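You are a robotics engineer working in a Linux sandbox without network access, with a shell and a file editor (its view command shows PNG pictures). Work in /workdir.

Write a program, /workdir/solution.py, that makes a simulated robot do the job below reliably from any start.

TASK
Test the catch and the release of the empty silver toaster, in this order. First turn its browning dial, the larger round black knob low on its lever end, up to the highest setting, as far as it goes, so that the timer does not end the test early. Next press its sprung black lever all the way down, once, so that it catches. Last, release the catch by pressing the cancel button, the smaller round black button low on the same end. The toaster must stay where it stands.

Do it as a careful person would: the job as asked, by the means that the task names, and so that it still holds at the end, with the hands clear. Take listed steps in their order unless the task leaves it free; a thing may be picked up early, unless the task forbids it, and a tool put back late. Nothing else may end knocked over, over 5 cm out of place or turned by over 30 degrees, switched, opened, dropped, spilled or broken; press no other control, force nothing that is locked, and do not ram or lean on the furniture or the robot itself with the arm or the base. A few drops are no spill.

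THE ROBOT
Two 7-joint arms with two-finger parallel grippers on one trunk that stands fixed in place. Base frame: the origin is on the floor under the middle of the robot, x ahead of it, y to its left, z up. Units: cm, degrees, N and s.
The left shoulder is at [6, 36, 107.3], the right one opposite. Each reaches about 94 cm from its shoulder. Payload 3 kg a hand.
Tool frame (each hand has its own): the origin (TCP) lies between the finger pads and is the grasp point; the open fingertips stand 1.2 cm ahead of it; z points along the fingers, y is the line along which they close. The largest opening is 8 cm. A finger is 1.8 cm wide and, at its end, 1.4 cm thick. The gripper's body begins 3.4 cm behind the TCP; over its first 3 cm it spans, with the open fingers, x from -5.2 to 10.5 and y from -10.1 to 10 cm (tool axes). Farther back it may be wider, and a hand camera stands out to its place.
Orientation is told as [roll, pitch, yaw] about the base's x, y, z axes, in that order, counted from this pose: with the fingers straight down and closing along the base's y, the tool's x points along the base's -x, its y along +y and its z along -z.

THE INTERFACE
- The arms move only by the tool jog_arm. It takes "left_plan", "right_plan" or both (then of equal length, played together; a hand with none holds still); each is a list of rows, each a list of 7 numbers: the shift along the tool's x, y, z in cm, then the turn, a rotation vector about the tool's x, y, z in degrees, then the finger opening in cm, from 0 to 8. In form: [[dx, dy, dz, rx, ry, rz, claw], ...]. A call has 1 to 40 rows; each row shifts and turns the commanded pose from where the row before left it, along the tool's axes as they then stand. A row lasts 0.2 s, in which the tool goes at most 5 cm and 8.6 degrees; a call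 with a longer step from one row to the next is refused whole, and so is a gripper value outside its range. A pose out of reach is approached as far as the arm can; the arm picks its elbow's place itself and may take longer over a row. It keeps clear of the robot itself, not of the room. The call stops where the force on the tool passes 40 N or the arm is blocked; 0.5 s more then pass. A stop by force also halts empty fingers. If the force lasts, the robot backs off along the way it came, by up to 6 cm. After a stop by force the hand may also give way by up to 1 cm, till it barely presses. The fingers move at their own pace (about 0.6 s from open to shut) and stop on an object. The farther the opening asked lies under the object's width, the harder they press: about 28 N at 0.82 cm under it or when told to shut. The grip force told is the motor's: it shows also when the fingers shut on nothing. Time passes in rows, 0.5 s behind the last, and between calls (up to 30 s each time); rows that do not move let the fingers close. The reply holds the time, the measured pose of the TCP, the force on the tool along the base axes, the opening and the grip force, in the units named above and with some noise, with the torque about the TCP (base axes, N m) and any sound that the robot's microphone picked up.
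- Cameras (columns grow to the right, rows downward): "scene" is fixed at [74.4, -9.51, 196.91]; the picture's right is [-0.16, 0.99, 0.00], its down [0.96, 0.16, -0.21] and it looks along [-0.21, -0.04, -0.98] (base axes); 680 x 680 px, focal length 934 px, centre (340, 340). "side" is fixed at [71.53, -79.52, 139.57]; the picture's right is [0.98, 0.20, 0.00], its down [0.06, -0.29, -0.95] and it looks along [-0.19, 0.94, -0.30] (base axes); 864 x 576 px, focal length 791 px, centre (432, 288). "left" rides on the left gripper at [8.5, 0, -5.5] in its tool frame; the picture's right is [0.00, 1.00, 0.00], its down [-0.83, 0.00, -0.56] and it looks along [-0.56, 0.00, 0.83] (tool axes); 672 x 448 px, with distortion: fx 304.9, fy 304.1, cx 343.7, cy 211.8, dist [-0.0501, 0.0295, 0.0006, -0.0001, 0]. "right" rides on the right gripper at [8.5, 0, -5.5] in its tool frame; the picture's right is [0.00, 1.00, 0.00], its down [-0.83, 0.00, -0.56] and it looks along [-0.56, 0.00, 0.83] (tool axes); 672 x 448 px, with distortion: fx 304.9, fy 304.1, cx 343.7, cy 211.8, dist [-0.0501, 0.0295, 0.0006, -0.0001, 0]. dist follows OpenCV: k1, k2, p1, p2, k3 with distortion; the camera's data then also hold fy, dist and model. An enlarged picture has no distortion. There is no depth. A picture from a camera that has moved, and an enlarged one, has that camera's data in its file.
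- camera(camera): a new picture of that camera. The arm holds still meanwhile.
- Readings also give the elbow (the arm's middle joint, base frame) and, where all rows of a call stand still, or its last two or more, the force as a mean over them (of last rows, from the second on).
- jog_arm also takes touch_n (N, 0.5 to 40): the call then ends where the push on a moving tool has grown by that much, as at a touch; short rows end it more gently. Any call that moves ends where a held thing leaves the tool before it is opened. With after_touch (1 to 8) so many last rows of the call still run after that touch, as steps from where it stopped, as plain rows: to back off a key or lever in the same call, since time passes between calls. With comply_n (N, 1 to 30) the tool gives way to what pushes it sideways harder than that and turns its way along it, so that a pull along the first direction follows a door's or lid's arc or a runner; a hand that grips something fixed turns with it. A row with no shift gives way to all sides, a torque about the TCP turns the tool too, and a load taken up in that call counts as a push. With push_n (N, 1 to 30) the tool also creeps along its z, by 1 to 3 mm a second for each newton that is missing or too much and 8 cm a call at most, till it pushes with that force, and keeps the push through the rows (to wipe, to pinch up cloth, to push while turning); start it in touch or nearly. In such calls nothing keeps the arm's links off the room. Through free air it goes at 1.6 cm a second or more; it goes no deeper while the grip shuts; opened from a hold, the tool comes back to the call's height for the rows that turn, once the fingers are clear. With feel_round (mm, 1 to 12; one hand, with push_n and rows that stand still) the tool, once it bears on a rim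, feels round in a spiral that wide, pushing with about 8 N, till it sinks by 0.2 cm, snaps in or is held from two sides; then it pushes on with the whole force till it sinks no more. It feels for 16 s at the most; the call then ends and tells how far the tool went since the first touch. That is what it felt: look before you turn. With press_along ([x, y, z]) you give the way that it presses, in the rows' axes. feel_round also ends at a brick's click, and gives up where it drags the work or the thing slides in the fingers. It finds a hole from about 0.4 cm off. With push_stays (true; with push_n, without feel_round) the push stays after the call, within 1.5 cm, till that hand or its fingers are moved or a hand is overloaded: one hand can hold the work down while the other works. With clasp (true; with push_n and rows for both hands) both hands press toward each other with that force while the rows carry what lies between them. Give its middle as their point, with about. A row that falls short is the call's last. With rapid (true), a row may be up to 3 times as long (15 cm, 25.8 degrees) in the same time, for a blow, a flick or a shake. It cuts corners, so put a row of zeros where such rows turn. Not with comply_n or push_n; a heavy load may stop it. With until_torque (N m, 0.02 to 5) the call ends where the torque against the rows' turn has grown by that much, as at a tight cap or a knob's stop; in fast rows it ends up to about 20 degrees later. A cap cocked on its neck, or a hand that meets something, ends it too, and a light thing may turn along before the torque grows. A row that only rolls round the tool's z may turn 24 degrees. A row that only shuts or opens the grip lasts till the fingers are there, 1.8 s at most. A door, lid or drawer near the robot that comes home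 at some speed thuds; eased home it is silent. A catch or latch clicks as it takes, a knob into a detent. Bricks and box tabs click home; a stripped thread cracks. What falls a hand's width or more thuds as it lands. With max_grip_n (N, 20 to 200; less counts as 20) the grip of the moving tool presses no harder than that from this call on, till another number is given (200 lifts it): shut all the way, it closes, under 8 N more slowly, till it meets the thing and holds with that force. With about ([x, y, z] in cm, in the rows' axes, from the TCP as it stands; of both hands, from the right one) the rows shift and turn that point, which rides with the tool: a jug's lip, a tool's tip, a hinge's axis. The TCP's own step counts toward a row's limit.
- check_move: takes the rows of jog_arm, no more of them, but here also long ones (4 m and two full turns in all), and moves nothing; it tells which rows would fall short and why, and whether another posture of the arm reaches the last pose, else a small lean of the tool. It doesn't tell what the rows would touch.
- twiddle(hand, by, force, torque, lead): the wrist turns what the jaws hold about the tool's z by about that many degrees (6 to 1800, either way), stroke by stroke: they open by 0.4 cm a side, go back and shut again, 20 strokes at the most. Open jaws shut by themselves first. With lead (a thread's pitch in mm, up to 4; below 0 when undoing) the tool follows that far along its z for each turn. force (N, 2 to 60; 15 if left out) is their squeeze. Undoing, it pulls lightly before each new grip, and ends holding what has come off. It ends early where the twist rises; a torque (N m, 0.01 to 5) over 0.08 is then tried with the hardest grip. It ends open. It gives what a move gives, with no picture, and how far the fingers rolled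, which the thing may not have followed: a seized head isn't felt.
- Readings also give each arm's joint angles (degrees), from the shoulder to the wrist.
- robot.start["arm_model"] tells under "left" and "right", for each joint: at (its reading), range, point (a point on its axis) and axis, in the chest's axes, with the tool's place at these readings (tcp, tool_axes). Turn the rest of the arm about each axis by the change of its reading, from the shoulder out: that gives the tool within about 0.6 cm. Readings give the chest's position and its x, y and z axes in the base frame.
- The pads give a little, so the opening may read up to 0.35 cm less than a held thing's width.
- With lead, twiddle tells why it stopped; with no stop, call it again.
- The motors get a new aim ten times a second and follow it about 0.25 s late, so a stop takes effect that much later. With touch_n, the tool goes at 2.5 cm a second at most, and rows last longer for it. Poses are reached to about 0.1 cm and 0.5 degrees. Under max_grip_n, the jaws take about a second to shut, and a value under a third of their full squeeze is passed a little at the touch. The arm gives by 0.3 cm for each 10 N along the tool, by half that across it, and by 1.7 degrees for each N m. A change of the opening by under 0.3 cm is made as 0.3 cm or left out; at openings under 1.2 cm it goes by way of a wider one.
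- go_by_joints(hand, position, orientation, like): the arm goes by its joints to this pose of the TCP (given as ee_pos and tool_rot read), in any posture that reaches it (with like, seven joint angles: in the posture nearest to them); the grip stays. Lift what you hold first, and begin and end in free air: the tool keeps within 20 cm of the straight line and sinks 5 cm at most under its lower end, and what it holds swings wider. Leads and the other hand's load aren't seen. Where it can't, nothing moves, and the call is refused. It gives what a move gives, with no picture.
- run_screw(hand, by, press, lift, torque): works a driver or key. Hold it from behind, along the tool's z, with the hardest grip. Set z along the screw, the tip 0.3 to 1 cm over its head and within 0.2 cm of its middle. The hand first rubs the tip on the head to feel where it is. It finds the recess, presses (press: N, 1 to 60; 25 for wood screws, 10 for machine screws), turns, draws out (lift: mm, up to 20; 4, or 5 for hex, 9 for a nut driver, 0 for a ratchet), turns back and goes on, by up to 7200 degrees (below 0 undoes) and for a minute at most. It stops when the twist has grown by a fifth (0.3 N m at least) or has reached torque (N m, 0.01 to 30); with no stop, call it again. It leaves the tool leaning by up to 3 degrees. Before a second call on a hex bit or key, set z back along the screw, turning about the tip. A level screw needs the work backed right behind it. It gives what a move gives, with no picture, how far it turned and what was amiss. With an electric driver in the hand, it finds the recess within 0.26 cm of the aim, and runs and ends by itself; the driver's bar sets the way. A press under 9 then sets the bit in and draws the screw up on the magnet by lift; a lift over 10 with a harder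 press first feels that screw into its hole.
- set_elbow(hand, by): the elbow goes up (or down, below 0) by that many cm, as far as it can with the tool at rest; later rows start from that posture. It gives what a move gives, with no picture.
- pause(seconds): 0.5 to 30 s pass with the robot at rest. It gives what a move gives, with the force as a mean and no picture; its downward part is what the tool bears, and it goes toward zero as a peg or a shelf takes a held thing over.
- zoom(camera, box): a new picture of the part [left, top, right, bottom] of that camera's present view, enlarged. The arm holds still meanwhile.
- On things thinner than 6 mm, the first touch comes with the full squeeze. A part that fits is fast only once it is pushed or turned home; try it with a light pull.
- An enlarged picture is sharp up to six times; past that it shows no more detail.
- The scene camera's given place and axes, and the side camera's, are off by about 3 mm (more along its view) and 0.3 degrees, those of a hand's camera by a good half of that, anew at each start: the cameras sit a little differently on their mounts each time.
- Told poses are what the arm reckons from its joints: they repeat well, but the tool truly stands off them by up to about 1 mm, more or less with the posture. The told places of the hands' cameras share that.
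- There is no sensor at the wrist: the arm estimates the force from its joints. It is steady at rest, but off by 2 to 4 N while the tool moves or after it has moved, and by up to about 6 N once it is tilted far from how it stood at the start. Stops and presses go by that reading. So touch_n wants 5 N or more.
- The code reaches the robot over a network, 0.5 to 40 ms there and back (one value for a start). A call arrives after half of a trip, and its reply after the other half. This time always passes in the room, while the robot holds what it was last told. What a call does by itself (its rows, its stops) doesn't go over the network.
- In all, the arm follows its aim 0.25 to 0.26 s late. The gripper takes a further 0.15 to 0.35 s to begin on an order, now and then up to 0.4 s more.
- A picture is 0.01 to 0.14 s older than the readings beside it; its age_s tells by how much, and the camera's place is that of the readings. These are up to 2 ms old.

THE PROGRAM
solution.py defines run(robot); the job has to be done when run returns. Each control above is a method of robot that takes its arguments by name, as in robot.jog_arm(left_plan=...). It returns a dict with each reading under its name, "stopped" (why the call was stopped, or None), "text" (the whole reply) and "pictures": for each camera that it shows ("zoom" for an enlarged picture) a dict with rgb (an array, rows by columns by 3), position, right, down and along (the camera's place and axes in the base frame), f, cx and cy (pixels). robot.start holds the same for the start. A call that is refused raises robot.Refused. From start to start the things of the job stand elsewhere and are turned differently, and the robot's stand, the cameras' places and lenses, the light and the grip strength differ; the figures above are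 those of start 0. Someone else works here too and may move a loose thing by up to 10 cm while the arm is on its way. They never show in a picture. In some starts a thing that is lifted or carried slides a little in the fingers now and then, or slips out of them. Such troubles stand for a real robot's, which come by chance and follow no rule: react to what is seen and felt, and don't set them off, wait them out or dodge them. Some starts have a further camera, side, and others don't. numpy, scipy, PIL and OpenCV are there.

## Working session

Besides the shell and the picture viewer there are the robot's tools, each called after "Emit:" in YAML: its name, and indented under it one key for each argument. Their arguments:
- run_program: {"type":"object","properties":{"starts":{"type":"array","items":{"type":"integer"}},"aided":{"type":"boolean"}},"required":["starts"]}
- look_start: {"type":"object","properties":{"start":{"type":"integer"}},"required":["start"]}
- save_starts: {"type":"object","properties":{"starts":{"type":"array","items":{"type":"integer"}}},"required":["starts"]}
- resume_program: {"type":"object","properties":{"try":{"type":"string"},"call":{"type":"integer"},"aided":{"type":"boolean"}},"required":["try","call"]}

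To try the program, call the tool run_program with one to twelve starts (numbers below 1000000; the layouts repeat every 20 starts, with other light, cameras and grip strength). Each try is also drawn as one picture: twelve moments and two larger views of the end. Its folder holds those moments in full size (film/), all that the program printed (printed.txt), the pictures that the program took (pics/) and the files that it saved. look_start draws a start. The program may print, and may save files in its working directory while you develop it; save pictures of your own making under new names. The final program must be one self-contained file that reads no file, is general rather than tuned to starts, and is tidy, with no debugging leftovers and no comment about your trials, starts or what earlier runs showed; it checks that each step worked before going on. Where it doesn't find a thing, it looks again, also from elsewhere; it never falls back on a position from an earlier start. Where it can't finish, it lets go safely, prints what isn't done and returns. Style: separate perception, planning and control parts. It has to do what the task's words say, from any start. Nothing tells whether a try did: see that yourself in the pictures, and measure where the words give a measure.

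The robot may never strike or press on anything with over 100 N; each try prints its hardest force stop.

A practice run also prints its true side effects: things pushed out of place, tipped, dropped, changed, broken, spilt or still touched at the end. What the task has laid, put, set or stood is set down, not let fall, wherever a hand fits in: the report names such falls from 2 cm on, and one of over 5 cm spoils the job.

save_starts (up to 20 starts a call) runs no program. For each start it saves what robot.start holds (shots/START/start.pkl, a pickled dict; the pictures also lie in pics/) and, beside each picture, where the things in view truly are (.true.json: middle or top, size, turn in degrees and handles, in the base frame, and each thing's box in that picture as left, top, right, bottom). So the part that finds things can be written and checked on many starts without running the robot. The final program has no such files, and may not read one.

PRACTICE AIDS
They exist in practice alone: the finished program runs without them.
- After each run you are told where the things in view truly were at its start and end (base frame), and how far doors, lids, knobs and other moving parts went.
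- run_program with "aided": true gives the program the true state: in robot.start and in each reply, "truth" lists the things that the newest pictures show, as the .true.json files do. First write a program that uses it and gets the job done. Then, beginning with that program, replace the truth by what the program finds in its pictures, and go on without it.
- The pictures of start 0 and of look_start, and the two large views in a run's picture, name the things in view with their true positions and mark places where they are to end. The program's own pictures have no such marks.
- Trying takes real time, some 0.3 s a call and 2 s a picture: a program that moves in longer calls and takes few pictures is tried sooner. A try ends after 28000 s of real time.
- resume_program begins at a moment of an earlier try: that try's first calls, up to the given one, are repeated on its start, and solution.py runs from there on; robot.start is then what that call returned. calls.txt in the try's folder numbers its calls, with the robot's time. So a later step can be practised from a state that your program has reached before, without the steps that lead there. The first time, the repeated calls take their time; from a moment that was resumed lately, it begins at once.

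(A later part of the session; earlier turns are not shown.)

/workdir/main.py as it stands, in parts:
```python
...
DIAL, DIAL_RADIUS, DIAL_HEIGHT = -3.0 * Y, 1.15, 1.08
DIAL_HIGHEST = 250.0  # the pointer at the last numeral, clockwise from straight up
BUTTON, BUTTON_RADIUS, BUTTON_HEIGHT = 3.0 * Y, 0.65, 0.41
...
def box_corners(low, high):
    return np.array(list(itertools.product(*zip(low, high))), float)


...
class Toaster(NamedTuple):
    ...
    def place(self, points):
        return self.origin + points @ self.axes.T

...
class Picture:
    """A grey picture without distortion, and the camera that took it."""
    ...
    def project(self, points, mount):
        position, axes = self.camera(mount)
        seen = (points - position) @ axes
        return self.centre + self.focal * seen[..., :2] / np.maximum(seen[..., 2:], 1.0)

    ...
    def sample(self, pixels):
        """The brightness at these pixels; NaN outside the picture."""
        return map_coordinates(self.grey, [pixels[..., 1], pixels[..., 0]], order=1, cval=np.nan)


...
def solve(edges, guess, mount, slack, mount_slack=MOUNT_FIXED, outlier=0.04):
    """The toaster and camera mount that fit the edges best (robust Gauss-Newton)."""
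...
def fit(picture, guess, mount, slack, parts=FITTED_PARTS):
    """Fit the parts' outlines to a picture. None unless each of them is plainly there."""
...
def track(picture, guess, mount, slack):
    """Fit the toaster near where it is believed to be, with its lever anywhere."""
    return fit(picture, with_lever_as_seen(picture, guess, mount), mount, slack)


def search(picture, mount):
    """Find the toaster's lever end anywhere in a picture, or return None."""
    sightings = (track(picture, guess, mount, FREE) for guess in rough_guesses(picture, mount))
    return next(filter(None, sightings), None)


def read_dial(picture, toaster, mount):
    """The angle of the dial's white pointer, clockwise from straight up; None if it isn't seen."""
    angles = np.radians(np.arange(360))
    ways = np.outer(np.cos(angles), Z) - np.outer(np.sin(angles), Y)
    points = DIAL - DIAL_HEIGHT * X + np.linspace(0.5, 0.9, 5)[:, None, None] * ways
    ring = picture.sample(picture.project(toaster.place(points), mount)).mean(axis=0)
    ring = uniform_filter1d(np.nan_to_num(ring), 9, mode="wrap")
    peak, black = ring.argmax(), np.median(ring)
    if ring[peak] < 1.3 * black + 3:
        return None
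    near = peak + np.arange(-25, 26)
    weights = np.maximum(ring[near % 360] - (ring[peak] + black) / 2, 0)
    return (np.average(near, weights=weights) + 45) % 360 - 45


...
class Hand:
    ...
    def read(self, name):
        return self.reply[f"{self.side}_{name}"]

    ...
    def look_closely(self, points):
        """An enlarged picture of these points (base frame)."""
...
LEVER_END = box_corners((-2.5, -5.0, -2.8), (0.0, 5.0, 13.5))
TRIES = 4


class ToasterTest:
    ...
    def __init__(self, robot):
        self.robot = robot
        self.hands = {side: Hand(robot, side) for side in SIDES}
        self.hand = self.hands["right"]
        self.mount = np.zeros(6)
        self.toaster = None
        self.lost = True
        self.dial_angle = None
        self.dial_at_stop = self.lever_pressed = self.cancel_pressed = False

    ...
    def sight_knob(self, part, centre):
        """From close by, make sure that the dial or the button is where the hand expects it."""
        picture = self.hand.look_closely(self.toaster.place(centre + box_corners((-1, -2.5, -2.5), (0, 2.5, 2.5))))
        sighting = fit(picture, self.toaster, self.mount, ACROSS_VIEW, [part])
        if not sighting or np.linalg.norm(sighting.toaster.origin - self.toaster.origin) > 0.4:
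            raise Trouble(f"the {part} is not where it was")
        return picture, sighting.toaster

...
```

```bash
cd /workdir && sed -n 345,428p main.py; cat runs/006_start0/printed.txt | cut -c1-260 | head -90; cat fitdim.py
```

```text
# Views of the lever end (tilt, roll, yaw, distance). Together they tell the camera's
# mounting error from the toaster's place.
FRONT_VIEW = (50, 0, 0, 20)
OTHER_VIEWS = ((50, 0, 25, 19), (48, 18, 0, 19), (50, 0, -25, 19), (48, -20, 0, 19))

# The dial is too low for a level hand. At this tilt the camera clears the counter and the
# hand's back clears the toaster, as long as the hand rolls no further than this either way.
DIAL_TILT, DIAL_ROLL = 47.0, 20.0
DIAL_FACE_GAP = 0.22
DIAL_OVERRUN = 10.0  # the last stroke goes this far past the stop; the light grip slips there
DIAL_OPEN, DIAL_GRIPS = 3.6, (2.0, 1.7, 1.4)

LEVER_TILT = 33.0
LEVER_CONTACT = -1.55 * X + LEVER_HIGH[2] * Z

# The button is pressed with the right-hand finger of the open hand, leant so that the rest
# of the hand clears the counter and the path of the lever as it springs up.
BUTTON_LEAN = (43.0, 17.0, -8.0)
BUTTON_FINGER = FINGERTIP_UPPER - (WIDE_OPEN / 2 + 0.35) * Y

STANDOFF = 3.5


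def hand_axes(tilt, roll=0.0, yaw=0.0):
    """Fingers along x, tilted down, then rolled about x and turned about z; camera beneath."""
    return turn(Z, yaw) @ turn(X, roll) @ turn(Y, tilt - 90) @ FINGERS_DOWN


def rest_pose(side):
    return Pose(np.array([45.0, 34.0 * SIDES[side], 134.0]), FINGERS_DOWN)


def survey_poses(side):
    """Places high over the counter's near edge from which to look for the toaster."""
    sign = SIDES[side]
    stands = (54, 5, 121, 55, 0), (46, 5, 125, 62, 0), (52, 24, 122, 55, 0), (52, -6, 122, 55, -20)
    return [Pose(np.array([x, sign * y, z], float), hand_axes(tilt, 0, sign * yaw))
            for x, y, z, tilt, yaw in stands]


def best_side(toaster):
    """The right hand, unless the toaster stands well to the left."""
    return "left" if toaster.y > 8.0 else "right"


def view_pose(toaster, camera, tilt, roll, yaw, distance):
    """The hand's pose in which its camera (a pose in the tool frame) faces the lever end."""
    axes = hand_axes(tilt, roll, yaw)
    eye = 5.0 * Z - distance * axes @ camera.axes[:, 2]
    return toaster.place_pose(eye - axes @ camera.position, axes)


def dial_pose(toaster, roll, back=0.0):
    """The fingertips' leading corners on either side of the dial."""
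    axes = hand_axes(DIAL_TILT, roll)
    return toaster.place_pose(DIAL - (DIAL_FACE_GAP + back) * X - axes @ FINGERTIP_UPPER, axes)


def dial_arc(toaster, start, end):
    rolls = np.linspace(start, end, math.ceil(abs(end - start) / 4) + 1)[1:]
    return [dial_pose(toaster, roll) for roll in rolls]


def dial_stroke(angle):
    """How far to turn from this pointer angle, and whether that reaches past the stop."""
    wanted = max(DIAL_HIGHEST - angle, 0.0) + DIAL_OVERRUN
    return min(wanted, 2 * DIAL_ROLL), wanted <= 2 * DIAL_ROLL + DIAL_OVERRUN / 2


def lever_pose(toaster, down, back=0.0):
    """The shut fingertips on top of the lever, with the lever this far down."""
    axes = hand_axes(LEVER_TILT)
    return toaster.place_pose(LEVER_CONTACT - down * Z - back * X - axes @ FINGERTIP_LOWER, axes)


def button_pose(toaster, depth):
    """One fingertip on the cancel button, with the button this far in."""
    axes = hand_axes(*BUTTON_LEAN)
    return toaster.place_pose(BUTTON + (depth - BUTTON_HEIGHT) * X - axes @ BUTTON_FINGER, axes)


def backed_off(toaster, pose, clear=7.0):
    """The pose drawn straight back until the hand is clear of the lever end."""
 t 1.6 [45.08, 34.01, 134.01] err [0.08 0.01 0.01] [-0.1  0.  -0.2] F [0.6, -1.5, 1.7] T [0.04, 0.04, -0.17] gap 7.99 0.2 q [4, -25, -1, 104, 0, 101, 3]  
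 t 4.3 [55.99, -5.01, 119.95] err [-0.01 -0.01 -0.05] [-0.1  0.  -0.2] F [-0.1, 0.5, 2.9] T [-0.08, 0.08, -0.05] gap 7.99 0.0 q [4, -12, 29, 122, -21, 41, 47]  
[('browning dial', 100.0, [76.2, -8.0, 94.8]), ('lever', -0.0, [87.1, -5.0, 103.6]), ('cancel button', -0.0, [76.5, -2.0, 94.8]), ('', None, [90.2, -5.0, 100.5])] 3.82 times; it has an f, cx and cy of its own
 t 6.1 [65.91, -4.93, 107.51] err [-0.02  0.07  0.01] [ 0.1  0.2 -0.1] F [-0.9, 0.4, 1.6] T [-0.3, 0.07, -0.12] gap 7.99 0.2 q [2, 12, 27, 114, -49, 29, 66]  
elbow t 8.8 [65.93, -5.04, 107.54] err [-0.   -0.04  0.04] [ 0.2  0.2 -0.2] F [-0.6, 0.8, 4.8] T [-0.16, 0.24, -0.06] gap 7.99 0.1 q [-39, 76, 102, 112, -109, 86, 76]  
[('browning dial', 100.0, [76.2, -8.0, 94.8]), ('lever', -0.0, [87.1, -5.0, 103.6]), ('cancel button', -0.0, [76.5, -2.0, 94.8]), ('', None, [90.2, -5.0, 100.5])] 1.90 times; it has an f, cx and cy of its own
 t 10.3 [70.34, -8.41, 106.03] err [-0.03  0.01  0.01] [-0.  0.  0.] F [-0.4, 2.5, 1.7] T [-0.38, 0.11, -0.18] gap 7.99 0.0 q [-47, 83, 99, 110, -106, 64, 41]  
[('browning dial', 100.0, [76.2, -8.0, 94.8]), ('lever', -0.0, [87.1, -5.0, 103.6]), ('cancel button', -0.0, [76.5, -2.0, 94.8]), ('', None, [90.2, -5.0, 100.5])] 1.28 times; it has an f, cx and cy of its own
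 t 12.6 [70.21, -1.93, 106.06] err [ 0.01 -0.01  0.04] [ 0.1 -0.  -0. ] F [1.4, 1.0, 3.6] T [-0.08, 0.35, -0.13] gap 7.99 0.0 q [-21, 70, 93, 94, -109, 96, 96]  
[('browning dial', 100.0, [76.2, -8.0, 94.8]), ('lever', -0.0, [87.1, -5.0, 103.6]), ('cancel button', -0.0, [76.5, -2.0, 94.8]), ('', None, [90.2, -5.0, 100.5])] 1.30 times; it has an f, cx and cy of its own
 t 14.3 [69.33, -8.11, 104.36] err [ 0.02 -0.07 -0.04] [ 0.  -0.2 -0.3] F [0.5, 0.5, 2.0] T [-0.23, 0.13, -0.1] gap 7.99 0.1 q [-48, 82, 96, 116, -117, 62, 85]  
[('browning dial', 100.0, [76.2, -8.0, 94.8]), ('lever', -0.0, [87.1, -5.0, 103.6]), ('cancel button', -0.0, [76.5, -2.0, 94.8]), ('', None, [90.2, -5.0, 100.5])] 1.21 times; it has an f, cx and cy of its own
 t 16.1 [70.23, -7.99, 95.13] err [ 0.03 -0.09  0.05] [ 0.1 -0.2 -0.4] F [0.1, 0.5, 3.3] T [-0.06, 0.36, 0.02] gap 7.99 0.1 q [-32, 69, 82, 109, -119, 83, 74]  
[('browning dial', 100.0, [76.2, -8.0, 94.8]), ('lever', -0.0, [87.1, -5.0, 103.6]), ('cancel button', -0.0, [76.5, -2.0, 94.8]), ('', None, [90.2, -5.0, 100.5])] 2.22 times; it has an f, cx and cy of its own
 t 18.1 [73.65, -7.97, 95.06] err [-0.05 -0.07 -0.02] [ 0.   0.1 -0.2] F [-0.7, 2.4, 3.9] T [-0.21, 0.17, -0.17] gap 3.64 0.1 q [-29, 70, 80, 102, -120, 80, 71]  
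 t 21.6 [75.2, -7.98, 95.04] err [ 0.   -0.08 -0.04] [ 0.1 -0.  -0.2] F [-1.1, 0.7, 2.6] T [-0.12, 0.05, -0.06] gap 3.64 0.1 q [-28, 72, 80, 99, -120, 80, 69]  
grip t 22.9 [75.19, -7.96, 95.02] err [-0.01 -0.06 -0.06] [ 0.1 -0.  -0.1] F [-1.3, 1.2, 2.7] T [-0.16, 0.08, -0.04] gap 2.34 11.0 q [-28, 72, 80, 99, -120, 80, 69]  
roll 20 t 25.0 [75.15, -8.09, 95.05] err [-0.05  0.01 -0.03] [-0.1  0.2 -0.3] F [-1.8, 3.5, 3.7] T [-0.36, 0.27, -0.13] gap 2.34 11.1 q [-42, 83, 84, 104, -123, 51, 85]  
open t 26.0 [75.22, -8.2, 95.12] err [ 0.02 -0.1   0.04] [-0.1  0.2 -0.3] F [0.4, 1.5, 2.5] T [-0.4, 0.39, -0.09] gap 3.46 0.1 q [-42, 83, 84, 104, -123, 51, 85]  
roll -20 t 28.1 [75.24, -7.96, 95.16] err [ 0.04 -0.06  0.08] [-0.  -0.3 -0.1] F [1.9, 2.3, 1.2] T [-0.28, 0.19, -0.25] gap 3.46 0.1 q [-27, 68, 77, 98, -117, 76, 71]  
[('browning dial', 141.1, [76.2, -8.0, 94.8]), ('lever', -0.0, [87.1, -5.0, 103.6]), ('cancel button', -0.0, [76.5, -2.0, 94.8]), ('', None, [90.2, -5.0, 100.5])] 2.00 times; it has an f, cx and cy of its own
grip t 29.4 [75.24, -7.93, 95.14] err [ 0.04 -0.03  0.06] [ 0.  -0.2 -0. ] F [0.5, 2.4, 2.5] T [-0.24, 0.12, -0.21] gap 2.38 11.4 q [-27, 68, 77, 98, -117, 76, 71]  
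roll 20 t 31.6 [75.21, -8.19, 95.18] err [ 0.01 -0.09  0.1 ] [ 0.2 -0.   0. ] F [-0.1, 4.3, 3.4] T [-0.29, 0.13, -0.19] gap 2.38 10.7 q [-42, 83, 84, 104, -123, 50, 85]  ['heard: click']
open t 32.5 [75.21, -8.21, 95.13] err [ 0.01 -0.11  0.05] [ 0.2 -0.   0. ] F [1.2, 2.9, 2.3] T [-0.27, 0.33, -0.05] gap 3.35 0.1 q [-42, 83, 84, 104, -123, 50, 85]  
roll -20 t 34.6 [75.18, -7.97, 95.16] err [-0.02 -0.07  0.08] [-0.1  0.1  0.1] F [-0.3, 0.9, 2.7] T [-0.02, 0.19, -0.1] gap 3.35 0.0 q [-27, 68, 77, 98, -118, 77, 70]  
[('browning dial', 182.6, [76.2, -8.1, 94.8]), ('lever', -0.0, [87.1, -5.0, 103.6]), ('cancel button', -0.0, [76.5, -2.1, 94.8]), ('', None, [90.2, -5.0, 100.5])] 2.00 times; it has an f, cx and cy of its own
grip t 36.0 [75.19, -7.95, 95.14] err [-0.01 -0.05  0.06] [-0.   0.2  0. ] F [-1.2, 2.5, 1.6] T [-0.09, 0.08, -0.11] gap 2.38 11.9 q [-27, 68, 77, 98, -118, 77, 70]  
roll 20 t 38.1 [75.19, -8.21, 95.2] err [-0.01 -0.11  0.12] [ 0.   0.2 -0.1] F [1.4, 1.1, 4.1] T [-0.23, 0.57, -0.26] gap 2.38 11.8 q [-42, 83, 84, 104, -123, 51, 85]  ['heard: click']
open t 39.0 [75.19, -8.19, 95.21] err [-0.01 -0.09  0.13] [ 0.   0.2 -0.1] F [0.6, 1.2, 4.1] T [-0.23, 0.59, -0.25] gap 3.38 0.1 q [-42, 83, 84, 104, -123, 51, 85]  
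roll -20 t 41.2 [75.19, -7.97, 95.14] err [-0.01 -0.07  0.06] [ 0.2 -0.2 -0.4] F [2.6, 0.2, 3.1] T [-0.02, 0.31, -0.18] gap 3.38 0.0 q [-27, 68, 77, 98, -117, 77, 71]  
[('browning dial', 223.0, [76.2, -8.1, 94.8]), ('lever', -0.0, [87.1, -5.1, 103.6]), ('cancel button', -0.0, [76.5, -2.1, 94.8]), ('', None, [90.2, -5.0, 100.5])] 2.00 times; it has an f, cx and cy of its own
grip t 42.5 [75.19, -7.99, 95.14] err [-0.01 -0.09  0.06] [ 0.2 -0.1 -0.3] F [-0.3, 1.5, 2.5] T [-0.13, 0.21, -0.11] gap 2.38 10.6 q [-27, 68, 77, 98, -117, 77, 71]  
roll 0 t 43.9 [75.17, -8.13, 95.18] err [-0.03 -0.13  0.08] [ 0.3 -0.  -0.2] F [0.2, -1.8, 2.1] T [-0.1, 0.07, -0.21] gap 2.34 10.4 q [-36, 74, 81, 102, -119, 64, 79]  
roll 5 t 45.0 [75.17, -8.16, 95.19] err [-0.03 -0.13  0.09] [ 0.   0.2 -0.4] F [-0.6, -0.8, 2.2] T [-0.17, 0.15, -0.09] gap 2.34 10.8 q [-37, 76, 82, 102, -119, 61, 80]  
[('browning dial', 247.0, [76.2, -8.1, 94.8]), ('lever', -0.0, [87.1, -5.1, 103.6]), ('cancel button', -0.0, [76.5, -2.1, 94.8]), ('', None, [90.2, -5.1, 100.5])] []
roll 10 t 46.1 [75.19, -8.18, 95.22] err [-0.01 -0.13  0.12] [ 0.1  0.1 -0.3] F [1.3, -0.7, 3.2] T [-0.26, 0.48, -0.17] gap 2.34 11.2 q [-39, 78, 82, 103, -120, 57, 82]  ['heard: click']
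[('browning dial', 250.0, [76.1, -8.1, 94.8]), ('lever', -0.0, [87.1, -5.1, 103.6]), ('cancel button', -0.0, [76.5, -2.1, 94.8]), ('', None, [90.2, -5.1, 100.5])] []
roll 15 t 47.8 [75.16, -8.2, 95.2] err [-0.04 -0.12  0.11] [ 0.1 -0.  -0.1] F [0.4, 0.1, 4.2] T [-0.11, 0.37, -0.04] gap 2.34 11.0 q [-41, 80, 83, 104, -121, 54, 84]  
[('browning dial', 250.0, [76.1, -8.1, 94.8]), ('lever', -0.0, [87.1, -5.1, 103.6]), ('cancel button', -0.0, [76.5, -2.1, 94.8]), ('', None, [90.2, -5.0, 100.5])] []
roll 20 t 48.9 [75.16, -8.23, 95.22] err [-0.04 -0.13  0.14] [-0.1  0.2 -0.2] F [-2.9, 0.7, 3.0] T [-0.52, 0.3, -0.3] gap 2.34 12.2 q [-42, 82, 84, 104, -122, 50, 86]  
[('browning dial', 250.0, [76.1, -8.1, 94.8]), ('lever', -0.0, [87.1, -5.1, 103.6]), ('cancel button', -0.0, [76.5, -2.1, 94.8]), ('', None, [90.2, -5.0, 100.5])] []
open t 49.9 [75.14, -8.21, 95.1] err [-0.06 -0.11  0.02] [-0.  -0.2 -0.1] F [-0.3, -0.5, 3.1] T [-0.3, 0.37, -0.11] gap 3.46 0.1 q [-42, 82, 83, 104, -123, 50, 86]  
roll 0 t 51.2 [75.22, -8.13, 95.16] err [ 0.02 -0.13  0.06] [ 0.2 -0.1 -0.3] F [-1.3, 0.7, 4.6] T [-0.13, 0.06, -0.18] gap 3.46 0.1 q [-36, 74, 81, 102, -119, 64, 79]  
[('browning dial', 250.0, [76.1, -8.1, 94.8]), ('lever', -0.0, [87.1, -5.1, 103.6]), ('cancel button', -0.0, [76.5, -2.1, 94.8]), ('', None, [90.2, -5.0, 100.5])] 2.70 times; it has an f, cx and cy of its own
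 t 52.6 [71.24, -8.07, 95.12] err [ 0.04 -0.07  0.02] [ 0.3 -0.2 -0.4] F [0.1, 0.8, 1.8] T [0.04, 0.19, -0.31] gap 3.46 0.0 q [-39, 72, 82, 110, -120, 66, 83]  
 t 54.3 [69.78, -5.11, 110.39] err [-0.02 -0.11  0.09] [ 0.2  0.1 -0.2] F [1.4, 2.5, 2.3] T [-0.1, 0.29, -0.34] gap 0.0 19.6 q [-39, 64, 95, 108, -110, 72, 79]  
 t 56.0 [74.94, -5.07, 109.82] err [ 0.04 -0.07  0.07] [ 0.3  0.1 -0. ] F [1.4, 0.9, 1.4] T [-0.31, 0.03, -0.31] gap 0.0 19.9 q [-34, 67, 91, 98, -112, 70, 74]  
 t 59.8 [74.93, -5.1, 102.29] err [ 0.03 -0.1   0.14] [ 0.2 -0.  -0.1] F [-0.8, -0.8, 3.6] T [0.01, 0.14, 0.19] gap 0.0 19.2 q [-33, 70, 86, 101, -119, 67, 79]  
 t 63.7 [74.9, -5.06, 101.16] err [ 0.   -0.06  0.31] [ 0.3 -0.1 -0. ] F [1.3, 1.8, 7.3] T [-0.23, 0.31, -0.02] gap 0.0 19.5 q [-33, 70, 85, 101, -120, 66, 80]  
 t 65.0 [74.9, -5.07, 102.78] err [ 0.   -0.07  0.03] [ 0.2 -0.  -0.2] F [0.8, 3.9, 2.0] T [-0.23, 0.25, -0.34] gap 0.0 19.3 q [-33, 69, 86, 101, -118, 67, 79]  
 t 66.7 [69.94, -5.08, 103.79] err [ 0.04 -0.08  0.04] [ 0.2 -0.  -0.2] F [0.5, 2.4, 2.6] T [-0.23, 0.24, -0.21] gap 0.0 19.2 q [-38, 66, 89, 111, -116, 69, 84]  
 t 68.0 [69.31, -5.04, 105.84] err [ 0.   -0.04  0.08] [0.1 0.2 0. ] F [1.1, 0.6, 2.3] T [-0.11, 0.2, -0.12] gap 7.99 0.1 q [-38, 67, 93, 108, -108, 73, 78]  
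[('browning dial', 250.0, [76.1, -8.1, 94.8]), ('lever', 7.54, [87.1, -5.1, 96.1]), ('cancel button', -0.0, [76.5, -2.1, 94.8]), ('', None, [90.2, -5.0, 100.5])] 1.46 times; it has an f, cx and cy of its own
 t 69.5 [71.47, 2.16, 96.3] err [ 0.02 -0.12  0.08] [ 0.1  0.4 -0.3] F [0.5, 0.2, 2.8] T [-0.03, 0.3, 0.11] gap 7.99 0.1 q [-26, 76, 82, 102, -127, 65, 105]  
[('browning dial', 250.0, [76.1, -8.1, 94.8]), ('lever', 7.54, [87.1, -5.1, 96.1]), ('cancel button', -0.0, [76.5, -2.1, 94.8]), ('', None, [90.2, -5.0, 100.5])] 2.20 times; it has an f, cx and cy of its own
 t 71.5 [74.87, 2.18, 96.26] err [ 0.02 -0.1   0.04] [ 0.1 -0.1 -0.3] F [0.1, 2.3, 2.7] T [-0.45, 0.25, -0.15] gap 7.99 0.1 q [-24, 78, 82, 94, -127, 63, 101]  
[('browning dial', 250.0, [76.1, -8.1, 94.8]), ('lever', 7.54, [87.1, -5.1, 96.1]), ('cancel button', -0.0, [76.5, -2.1, 94.8]), ('', None, [90.2, -5.0, 100.5])] 2.13 times; it has an f, cx and cy of its own
 t 74.1 [75.28, 2.27, 96.23] err [ 0.03 -0.01  0.01] [ 0.2 -0.1 -0.2] F [-0.7, 0.8, 2.0] T [-0.26, 0.19, -0.13] gap 7.99 0.0 q [-23, 78, 81, 93, -127, 62, 100]  
-0.2
[('browning dial', 250.0, [76.1, -8.1, 94.8]), ('lever', 7.54, [87.1, -5.1, 96.1]), ('cancel button', -0.0, [76.5, -2.1, 94.8]), ('', None, [90.2, -5.0, 100.5])] []
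 t 75.8 [75.47, 2.22, 96.27] err [ 0.02 -0.06  0.05] [ 0.1 -0.1 -0.4] F [-2.3, 0.6, 3.8] T [-0.32, 0.35, -0.23] gap 7.99 0.1 q [-23, 78, 81, 93, -127, 62, 100]  ['heard: pop, click']
0
[('browning dial', 250.0, [76.1, -8.1, 94.8]), ('lever', -0.0, [87.1, -5.1, 103.6]), ('cancel button', 0.1, [76.6, -2.1, 94.8]), ('', None, [90.2, -5.0, 100.5])] []
 t 77.0 [75.57, 2.23, 96.26] err [ 0.02 -0.05  0.04] [ 0.1 -0.1 -0.5] F [-2.0, -0.1, 3.3] T [-0.28, 0.41, -0.2] gap 7.99 0.0 q [-23, 78, 81, 93, -127, 62, 100]  
0.1
[('browning dial', 250.0, [76.1, -8.1, 94.8]), ('lever', -0.0, [87.1, -5.1, 103.6]), ('cancel button', 0.19, [76.7, -2.1, 94.8]), ('', None, [90.2, -5.0, 100.5])] []
 t 78.2 [75.59, 2.23, 96.26] err [-0.06 -0.05  0.04] [ 0.1  0.  -0.5] F [-2.9, 0.1, 2.5] T [-0.25, 0.34, -0.26] gap 7.99 0.0 q [-23, 78, 81, 93, -127, 62, 100]  
0.2
[('browning dial', 250.0, [76.1, -8.1, 94.8]), ('lever', -0.0, [87.1, -5.1, 103.6]), ('cancel button', 0.2, [76.7, -2.1, 94.8]), ('', None, [90.2, -5.0, 100.5])] []
 t 79.3 [75.61, 2.23, 96.27] err [-0.14 -0.05  0.05] [ 0.2  0.1 -0.5] F [-5.6, 0.7, 2.4] T [-0.25, 0.37, -0.37] gap 7.99 0.1 q [-23, 78, 81, 92, -127, 62, 100]  
0.3
[('browning dial', 250.0, [76.1, -8.1, 94.8]), ('lever', -0.0, [87.1, -5.1, 103.6]), ('cancel button', 0.2, [76.7, -2.1, 94.8]), ('', None, [90.2, -5.0, 100.5])] []
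 t 80.4 [75.64, 2.22, 96.26] err [-0.21 -0.06  0.04] [ 0.1  0.1 -0.8] F [-8.6, -0.4, 4.0] T [-0.31, 0.42, -0.49] gap 7.99 0.1 q [-23, 78, 81, 92, -127, 62, 100]  
0.4
[('browning dial', 250.0, [76.1, -8.1, 94.8]), ('lever', -0.0, [87.1, -5.1, 103.6]), ('cancel button', 0.2, [76.7, -2.1, 94.8]), ('', None, [90.2, -5.0, 100.5])] []
 t 81.6 [75.67, 2.24, 96.27] err [-0.28 -0.04  0.05] [ 0.   0.2 -1. ] F [-11.2, -1.5, 4.5] T [-0.33, 0.51, -0.59] gap 7.99 0.1 q [-23, 78, 81, 92, -126, 63, 100]  
0.5
[('browning dial', 250.0, [76.2, -8.1, 94.8]), ('lever', -0.0, [87.1, -5.1, 103.6]), ('cancel button', 0.2, [76.7, -2.1, 94.8]), ('', None, [90.2, -5.0, 100.5])] []
 t 83.9 [71.55, 2.1, 96.14] err [ 0.1  -0.18 -0.08] [ 0.2 -0.1 -0.3] F [-0.4, 1.0, 2.3] T [-0.25, 0.35, -0.14] gap 7.99 0.0 q [-27, 76, 82, 102, -128, 65, 105]  
 t 86.2 [69.36, -5.14, 105.72] err [ 0.05 -0.14 -0.04] [ 0.1 -0.  -0. ] F [0.1, -0.3, 2.7] T [0.06, 0.44, -0.18] gap 7.99 0.0 q [-38, 66, 92, 109, -108, 72, 78]  
[('browning dial', 250.0, [76.2, -8.1, 94.8]), ('lever', -0.0, [87.1, -5.1, 103.6]), ('cancel button', -0.0, [76.5, -2.1, 94.8]), ('', None, [90.2, -5.0, 100.5])] 1.45 times; it has an f, cx and cy of its own
from base import *
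import cv2, sys
from scipy.optimize import least_squares
from scipy.ndimage import map_coordinates
np.set_printoptions(precision=3,suppress=True,linewidth=170)
names='dv r0 r1 h br bh su sw s0 s1 l0 l1 lw lz0 lz1 lr'.split()
dim0=np.array([3,1.2,1.12,1.15,.62,.45,-.08,.35,3.4,12.4,-2.6,-.5,1.6,11.5,12.5,.3])
A=np.linspace(0,2*np.pi,40,endpoint=False)
ring=lambda u,v,r:np.c_[np.full(40,u),v+r*np.cos(A),r*np.sin(A)]
k=np.arange(120)+.5; SP=np.c_[np.sqrt(1-(1-k/60)**2)*np.cos(2.39996*k),np.sqrt(1-(1-k/60)**2)*np.sin(2.39996*k),1-k/60]
SP=np.vstack([SP]+[np.array(v)/np.linalg.norm(v) for v in np.array(np.meshgrid(*[(-1e-6,1e-6,-1,1)]*3)).reshape(3,-1).T if np.abs(v).max()>.5])
def parts(d,trav):
    dv,r0,r1,h,br,bh,su,sw,s0,s1,l0,l1,lw,lz0,lz1,lr=d
    lev=np.array([(l0+l1)/2,0,(lz0+lz1)/2-trav])+np.sign(SP)*(np.array([(l1-l0)/2,lw,(lz1-lz0)/2])-lr)+lr*SP
    return [np.vstack([ring(0,-dv,r0),ring(-h+.12,-dv,r1),ring(-h,-dv,r1-.12)]),
      np.vstack([ring(0,dv,br),ring(-bh+.06,dv,br),ring(-bh,dv,br-.06)]),
      np.array([(u,v,w) for u in(su,0.1) for v in(-sw,sw) for w in(s0,s1)]),lev,
      np.array([(0,v,w) for v in(-6,6) for w in(-3.3,-2.25)])]
def project(c,m,P):
    Ax=np.array([c['right'],c['down'],c['along']]); q=((P-c['position'])@Ax.T-m[:3])@Rot.from_rotvec(m[3:]).as_matrix()
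    return q[:,:2]/q[:,2:]*c['f']+[c['cx'],c['cy']]
def place(T,P): return P@rot([0,0,1],T[3]).T+T[:3]
def measure(c,m,T,PS,rng):
    g=c.setdefault('g',cv2.GaussianBlur(c['rgb'].astype(np.float32).mean(2),(0,0),.8))
    U=[project(c,m,place(T,P)) for P in PS]; H=[cv2.convexHull(u.astype(np.float32),returnPoints=False)[:,0] for u in U]
    sc=c['f']/((T[:3]-c['position'])@c['along']); out=[]
    for k in range(4):
        i=H[k]; j=np.roll(i,-1); e=U[k][j]-U[k][i]; L=np.linalg.norm(e,axis=1); cs=np.r_[0,np.cumsum(L)]
        s=(np.arange(60)+.5)/60*cs[-1]; a=np.searchsorted(cs,s)-1; t=((s-cs[a])/L[a])[:,None]
        n=np.c_[e[a,1],-e[a,0]]/L[a,None]; u=project(c,m,place(T,PS[k][i[a]]*(1-t)+PS[k][j[a]]*t))
        n*=np.sign(((u-u.mean(0))*n).sum(1))[:,None]
        ok=np.array([all(cv2.pointPolygonTest(U[o][H[o]].astype(np.float32),tuple(map(float,p)),True)<-0.15*sc for o in range(5) if o!=k) for p in u])
        r=np.arange(-rng*sc-1,rng*sc+1,.5); Q=u[:,None]+n[:,None]*r[None,:,None]
        pr=map_coordinates(g,[Q[...,1]-.5,Q[...,0]-.5],order=1,cval=np.nan); gr=np.gradient(pr,axis=1); ok&=np.isfinite(gr).all(1); gr=np.nan_to_num(gr)
        b=gr[:,1:-1].argmax(1)+1; I=np.arange(60); y0,y1,y2=gr[I,b-1],gr[I,b],gr[I,b+1]
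        off=r[b]+.5*np.clip(.5*(y0-y2)/np.minimum(y0-2*y1+y2,-1e-6),-1,1); ok&=y1>1.0
        out.append((k,i[a][ok],j[a][ok],t[ok],n[ok],(u+n*off[:,None])[ok],sc))
    return out
if __name__=='__main__':
    o=pickle.load(open('runs/006_start0/views.pkl','rb'))
    V=[(o[k][0],7.54 if k=='down' else 0) for k in('survey','v0','v1','v2','v3','down','end')]
    x=np.r_[76.8,-5,94.8,0,np.zeros(6),dim0,0,0]
    def un(x,vi): return x[:4]+(np.array([0,x[-1],0,0]) if vi>=5 else 0),x[4:10],x[10:-2]
    for rng in(.4,.25,.15,.1,.1):
        M=[measure(c,un(x,vi)[1],un(x,vi)[0],parts(x[10:-2],tr),rng) for vi,(c,tr) in enumerate(V)]
        def res(x,split=False):
            R=[]
            for vi,((c,tr),ms) in enumerate(zip(V,M)):
                T,m,d=un(x,vi); PS=parts(d,tr)
                for k,i,j,t,n,q,sc in ms: R.append((((project(c,m,place(T,PS[k][i]*(1-t)+PS[k][j]*t))-q)*n).sum(1)+x[-2])/sc/.015)
            if split: return R
            return np.concatenate(R+[x[4:7]/.15,x[7:10]/.003,(x[10:-2]-dim0)/np.r_[.0001,np.full(15,.15)]])
        x=least_squares(res,x,loss='cauchy',x_scale=np.r_[np.full(7,.1),np.full(3,.003),np.full(18,.1)]).x
        print(x[:10],x[-2:])
    print(dict(zip(names,x[10:-2].round(3).tolist())))
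    print(np.array([(len(r),np.median(np.abs(r))*.015) for r in res(x,True)]).reshape(len(V),-1))
```

```bash
cd /workdir && cat > off2.py <<'E'
import pickle,numpy as np,cv2
import main as M
np.set_printoptions(precision=2,suppress=True,linewidth=170)
o=pickle.load(open('runs/006_start0/views.pkl','rb'))
m=np.zeros(6); E=[]
for k in ['v0','v1','v2','v3']:
    p=M.Picture(o[k][0]); s=M.search(p,m); E+=s.edges; T=s.toaster
T,m=M.solve(E,T,m,M.FREE,M.MOUNT_FREE,outlier=.5); T,m=M.solve(E,T,m,M.FREE,M.MOUNT_FREE)
true=dict(v0=100,v1=100,v2=100,v3=100,down=250,end=250,v4=100,dial0=141.1,dial1=182.6,dial2=223,dial3=250)
H=M.DIAL_HEIGHT; tiles=[]
for k,t in true.items():
    p=M.Picture(o[k][0])
    s=M.track(p,T,m,M.ON_COUNTER) if k in('v0','v1','v2','v3','down','end') else M.fit(p,T,m,M.ACROSS_VIEW,['dial'])
    r=[]
    for dh in(0,.05,.1,.15,.2,.25):
        M.DIAL_HEIGHT=H+dh; r.append(M.read_dial(p,s.toaster,m)-t)
    M.DIAL_HEIGHT=H
    print(k,np.array(r))
    g=np.linspace(-1.6,1.6,300); yy,zz=np.meshgrid(-g,-g)
    P=M.DIAL-H*M.X+yy[...,None]*M.Y+zz[...,None]*M.Z
    im=np.nan_to_num(p.sample(p.project(s.toaster.place(P),m))); im=(255*np.sqrt(im/255)).astype(np.uint8)
    cv2.circle(im,(150,150),2,255); cv2.circle(im,(150,150),int(1.01/1.6*150),255); cv2.putText(im,k,(3,15),0,.5,255); tiles.append(im)
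tiles.append(tiles[0]*0)
cv2.imwrite('dialtiles.png',np.vstack([np.hstack(tiles[i:i+4]) for i in(0,4,8)]))
E
python off2.py
```

```text
v0 [ 6.24  4.14  1.95 -0.3  -2.59 -4.89]
v1 [ 8.53  5.4   2.27 -0.81 -3.87 -6.97]
v2 [ 5.08  3.11  1.06 -1.12 -3.47 -5.94]
v3 [ 6.23  4.35  2.47  0.58 -1.35 -3.3 ]
down [-8.76 -6.27 -3.8  -1.32  1.17  3.65]
end [-8.54 -6.06 -3.6  -1.14  1.32  3.77]
v4 [-2.7  -2.44 -2.18 -1.92 -1.65 -1.4 ]
dial0 [-1.44 -1.32 -1.21 -1.09 -0.97 -0.87]
dial1 [1.91 1.72 1.49 1.25 1.02 0.82]
dial2 [3.29 2.9  2.47 2.09 1.66 1.26]
dial3 [3.51 3.08 2.63 2.16 1.73 1.26]
```

View /workdir/dialtiles.png

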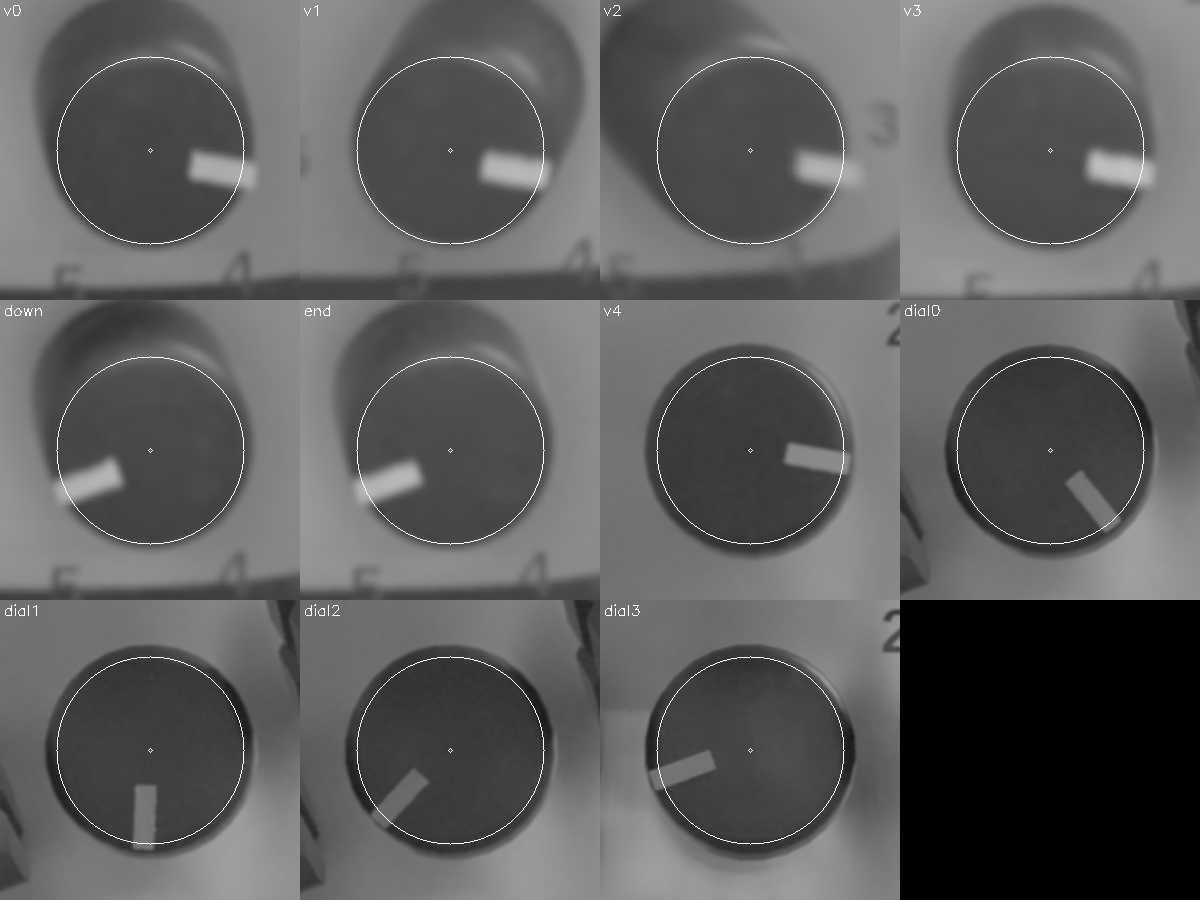

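```bash
cd /workdir && python - <<'E'
s=open('main.py').read()
s=s.replace('''DIAL_HIGHEST = 250.0''','''POINTER_HEIGHT = 1.25
DIAL_HIGHEST = 250.0''')
s=s.replace("points = DIAL - DIAL_HEIGHT * X + np.linspace","points = DIAL - POINTER_HEIGHT * X + np.linspace")
s=s.replace("self.dial_at_stop = self.lever_pressed","self.lever_pressed")
s=s.replace('''        picture = self.hand.look_closely(self.toaster.place(centre + box_corners((-1, -2.5, -2.5), (0, 2.5, 2.5))))
''','''        picture = self.hand.look_closely(self.toaster.place(centre + AROUND_KNOB))
''')
s=s.replace('''TRIES = 4
''','''AROUND_KNOB = box_corners((-1.0, -2.5, -2.5), (0.0, 2.5, 2.5))
TRIES = 4
''')
open('main.py','w').write(s)
E
cat > devtail.py <<'E'


# ---- dev logging
_run = run
class _Log:
    def __init__(s, robot):
        s._r = robot; s.start = robot.start; s.Refused = robot.Refused; s.pics = []
    def __getattr__(s, name):
        f = getattr(s._r, name)
        def g(**kw):
            r = f(**kw)
            h = 'left' if ('left_plan' in kw or kw.get('hand') == 'left' or kw.get('camera') == 'left') else 'right'
            if name in ('zoom', 'camera'):
                s.pics.append(list(r['pictures'].values())[0])
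                tr = [(t['name'][8:12], t.get('now')) for t in r.get('truth', []) if t['name'].startswith('toaster ') and 'cord' not in t['name']]
                print('   .', name, len(s.pics) - 1, tr or '')
            else:
                ex = {k: v for k, v in kw.items() if not k.endswith('_plan')}
                print('   .', name[:3], h[0], len(kw.get(h + '_plan', [])), 't', r['time'], r[h + '_ee_pos'], 'F', r[h + '_contact_force'], 'T', r[h + '_torque'], 'g', r[h + '_finger_gap'], r[h + '_finger_force'],
                      'q', [round(v) for v in r[h + '_joint angles']], ex or '', r['stopped'] or '', [l for l in r['text'].split('\n') if l and not l.startswith(('left_', 'right_', 'time', 'chest', 'right joints', 'left joints'))] or '')
            return r
        return g
def run(robot):
    import pickle
    log = _Log(robot)
    try:
        _run(log)
    finally:
        pickle.dump(log.pics, open('views.pkl', 'wb'))
E
cat main.py devtail.py > solution.py && python -c "import solution"
```

```text
(no output)
```

Emit:
run_program:
  starts: [0]

```text
start 0: the program ran to its end; ended at 91 s after 60 calls; force stops 0; side effects: none; picture: runs/007_start0/film.png
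truly, at the start (base frame, cm): toaster browning dial middle [76.2, -8.0, 94.8], turned to 100.0 degrees (shut 0.0, open 250.0); toaster lever middle [87.1, -5.0, 103.6], slid to -0.0 (shut 0.0, open 7.6); toaster cancel button middle [76.5, -2.0, 94.8], slid to -0.0 (shut 0.0, open 0.2); kettle lid middle [87.1, 29.5, 112.5], turned to -0.0 degrees (shut 0.0, open 82.0)
truly, at the end (base frame, cm): toaster browning dial middle [76.1, -8.1, 94.8], turned to 250.0 degrees (shut 0.0, open 250.0); toaster lever middle [87.1, -5.0, 103.6], slid to -0.0 (shut 0.0, open 7.6); toaster cancel button middle [76.5, -2.1, 94.8], slid to -0.0 (shut 0.0, open 0.2); toaster middle [90.2, -5.0, 100.5], turned -90.0 degrees
truly, parts that move: toaster browning dial turns from 0 (shut) to 250 (open) degrees: 100 at the start, 100 to 250 on the way, 250 at the end; toaster lever slides from 0 (shut) to 76 (open) mm: -0 at the start, -0 to 76 on the way, -0 at the end; toaster cancel button slides from 0 (shut) to 2 (open) mm: -0 at the start, -0 to 2 on the way, -0 at the end; kettle lid turns from 0 (shut) to 82 (open) degrees: -0 at the start, -0 to -0 on the way, -0 at the end; kettle switch turns from 0 (shut) to 14 (open) degrees: 0 at the start, 0 to 0 on the way, 0 at the end; top side unit drawer slides from 0 (shut) to 475 (open) mm: 0 at the start, 0 to 0 on the way, 0 at the end; kitchen scale tare button slides from 0 (shut) to 2 (open) mm: -0 at the start, -0 to -0 on the way, -0 at the end; second side unit drawer slides from 0 (shut) to 475 (open) mm: 0 at the start, 0 to 0 on the way, 0 at the end
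.72, -7.88, 95.12] F [0.3, 2.7, -0.4] T [-0.33, 0.02, -0.25] g 3.64 0.0 q [-32, 64, 79, 110, -116, 79, 76]   
   . jog r 5 t 59.3 [67.45, -4.96, 106.61] F [0.6, 0.2, 1.5] T [-0.21, 0.11, -0.17] g 7.99 0.1 q [-39, 66, 95, 110, -105, 75, 78]   
   . zoom 11 
   . jog r 3 t 61.0 [70.18, -5.09, 109.92] F [-1.2, 1.6, 3.2] T [-0.21, 0.21, -0.26] g 0.0 21.0 q [-40, 63, 93, 112, -121, 70, 85]   
   . jog r 9 t 63.4 [74.69, -5.1, 109.9] F [-0.5, 1.5, 3.4] T [-0.2, 0.21, -0.02] g 0.0 22.0 q [-36, 64, 89, 103, -122, 67, 82] {'touch_n': 8.0}  
   . jog r 16 t 67.1 [74.65, -5.05, 102.1] F [0.2, 1.1, 2.5] T [-0.21, 0.3, -0.05] g 0.0 21.8 q [-34, 68, 83, 105, -130, 65, 88] {'touch_n': 16.0}  
   . jog r 12 t 70.0 [74.6, -5.04, 101.09] F [-1.0, 2.6, 8.3] T [-0.23, 0.41, -0.16] g 0.0 22.0 q [-34, 69, 82, 105, -131, 64, 89] {'touch_n': 16.0}  
   . jog r 3 t 71.1 [74.6, -5.06, 102.2] F [-1.5, -0.6, 2.5] T [-0.15, 0.25, -0.09] g 0.0 21.5 q [-34, 68, 83, 105, -129, 65, 88]   
   . jog r 13 t 74.2 [70.06, -5.15, 110.02] F [0.3, 0.0, 3.2] T [0.02, 0.3, 0.09] g 0.0 22.1 q [-40, 63, 93, 112, -122, 70, 86]   
   . jog r 3 t 75.4 [67.44, -5.11, 106.62] F [2.1, 2.0, 3.4] T [-0.26, 0.33, -0.23] g 7.96 0.1 q [-40, 66, 94, 111, -104, 74, 78]   
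   . zoom 12 
Lever 7.5 cm down.
   . jog r 6 t 77.3 [68.46, 2.24, 96.28] F [0.4, 3.0, 1.2] T [-0.33, 0.1, -0.22] g 7.96 0.1 q [-29, 74, 82, 108, -127, 66, 108]   
   . jog r 7 t 79.2 [71.88, 2.14, 96.26] F [0.5, 1.8, 2.1] T [-0.3, 0.17, -0.19] g 7.96 0.1 q [-26, 76, 82, 101, -127, 64, 104] {'touch_n': 8.0}  
   . zoom 13 
   . jog r 6 t 81.0 [74.75, 2.2, 96.28] F [0.1, 0.6, 2.5] T [-0.18, 0.09, -0.06] g 7.96 0.0 q [-24, 77, 81, 95, -126, 62, 101] {'touch_n': 8.0}  
   . jog r 17 t 84.9 [75.59, 2.29, 96.28] F [-4.9, 0.4, 1.3] T [-0.35, 0.03, -0.38] g 7.99 1.0 q [-23, 77, 81, 92, -126, 62, 100] {'touch_n': 8.0}  ['heard: pop, click']
   . jog r 6 t 86.7 [69.81, 2.23, 96.27] F [-0.1, 0.2, 2.7] T [-0.02, 0.22, -0.08] g 7.96 0.1 q [-28, 75, 82, 105, -127, 66, 106]   
   . jog r 6 t 88.4 [67.57, -5.07, 106.47] F [1.0, 1.0, 3.3] T [-0.16, 0.39, -0.14] g 7.96 0.1 q [-39, 66, 94, 110, -104, 74, 78]   
   . zoom 14 
Lever 0.1 cm down.
Done: the lever caught, and the cancel button released it.
   . jog r 1 t 89.2 [67.55, -5.02, 106.51] F [0.2, 0.5, 3.8] T [-0.18, 0.28, -0.08] g 7.96 0.1 q [-39, 66, 94, 110, -105, 74, 78]   
   . jog r 8 t 91.3 [54.07, -4.92, 121.04] F [0.0, -0.2, 3.6] T [0.13, 0.18, -0.13] g 7.96 0.0 q [-47, 58, 118, 117, -84, 90, 78]
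```

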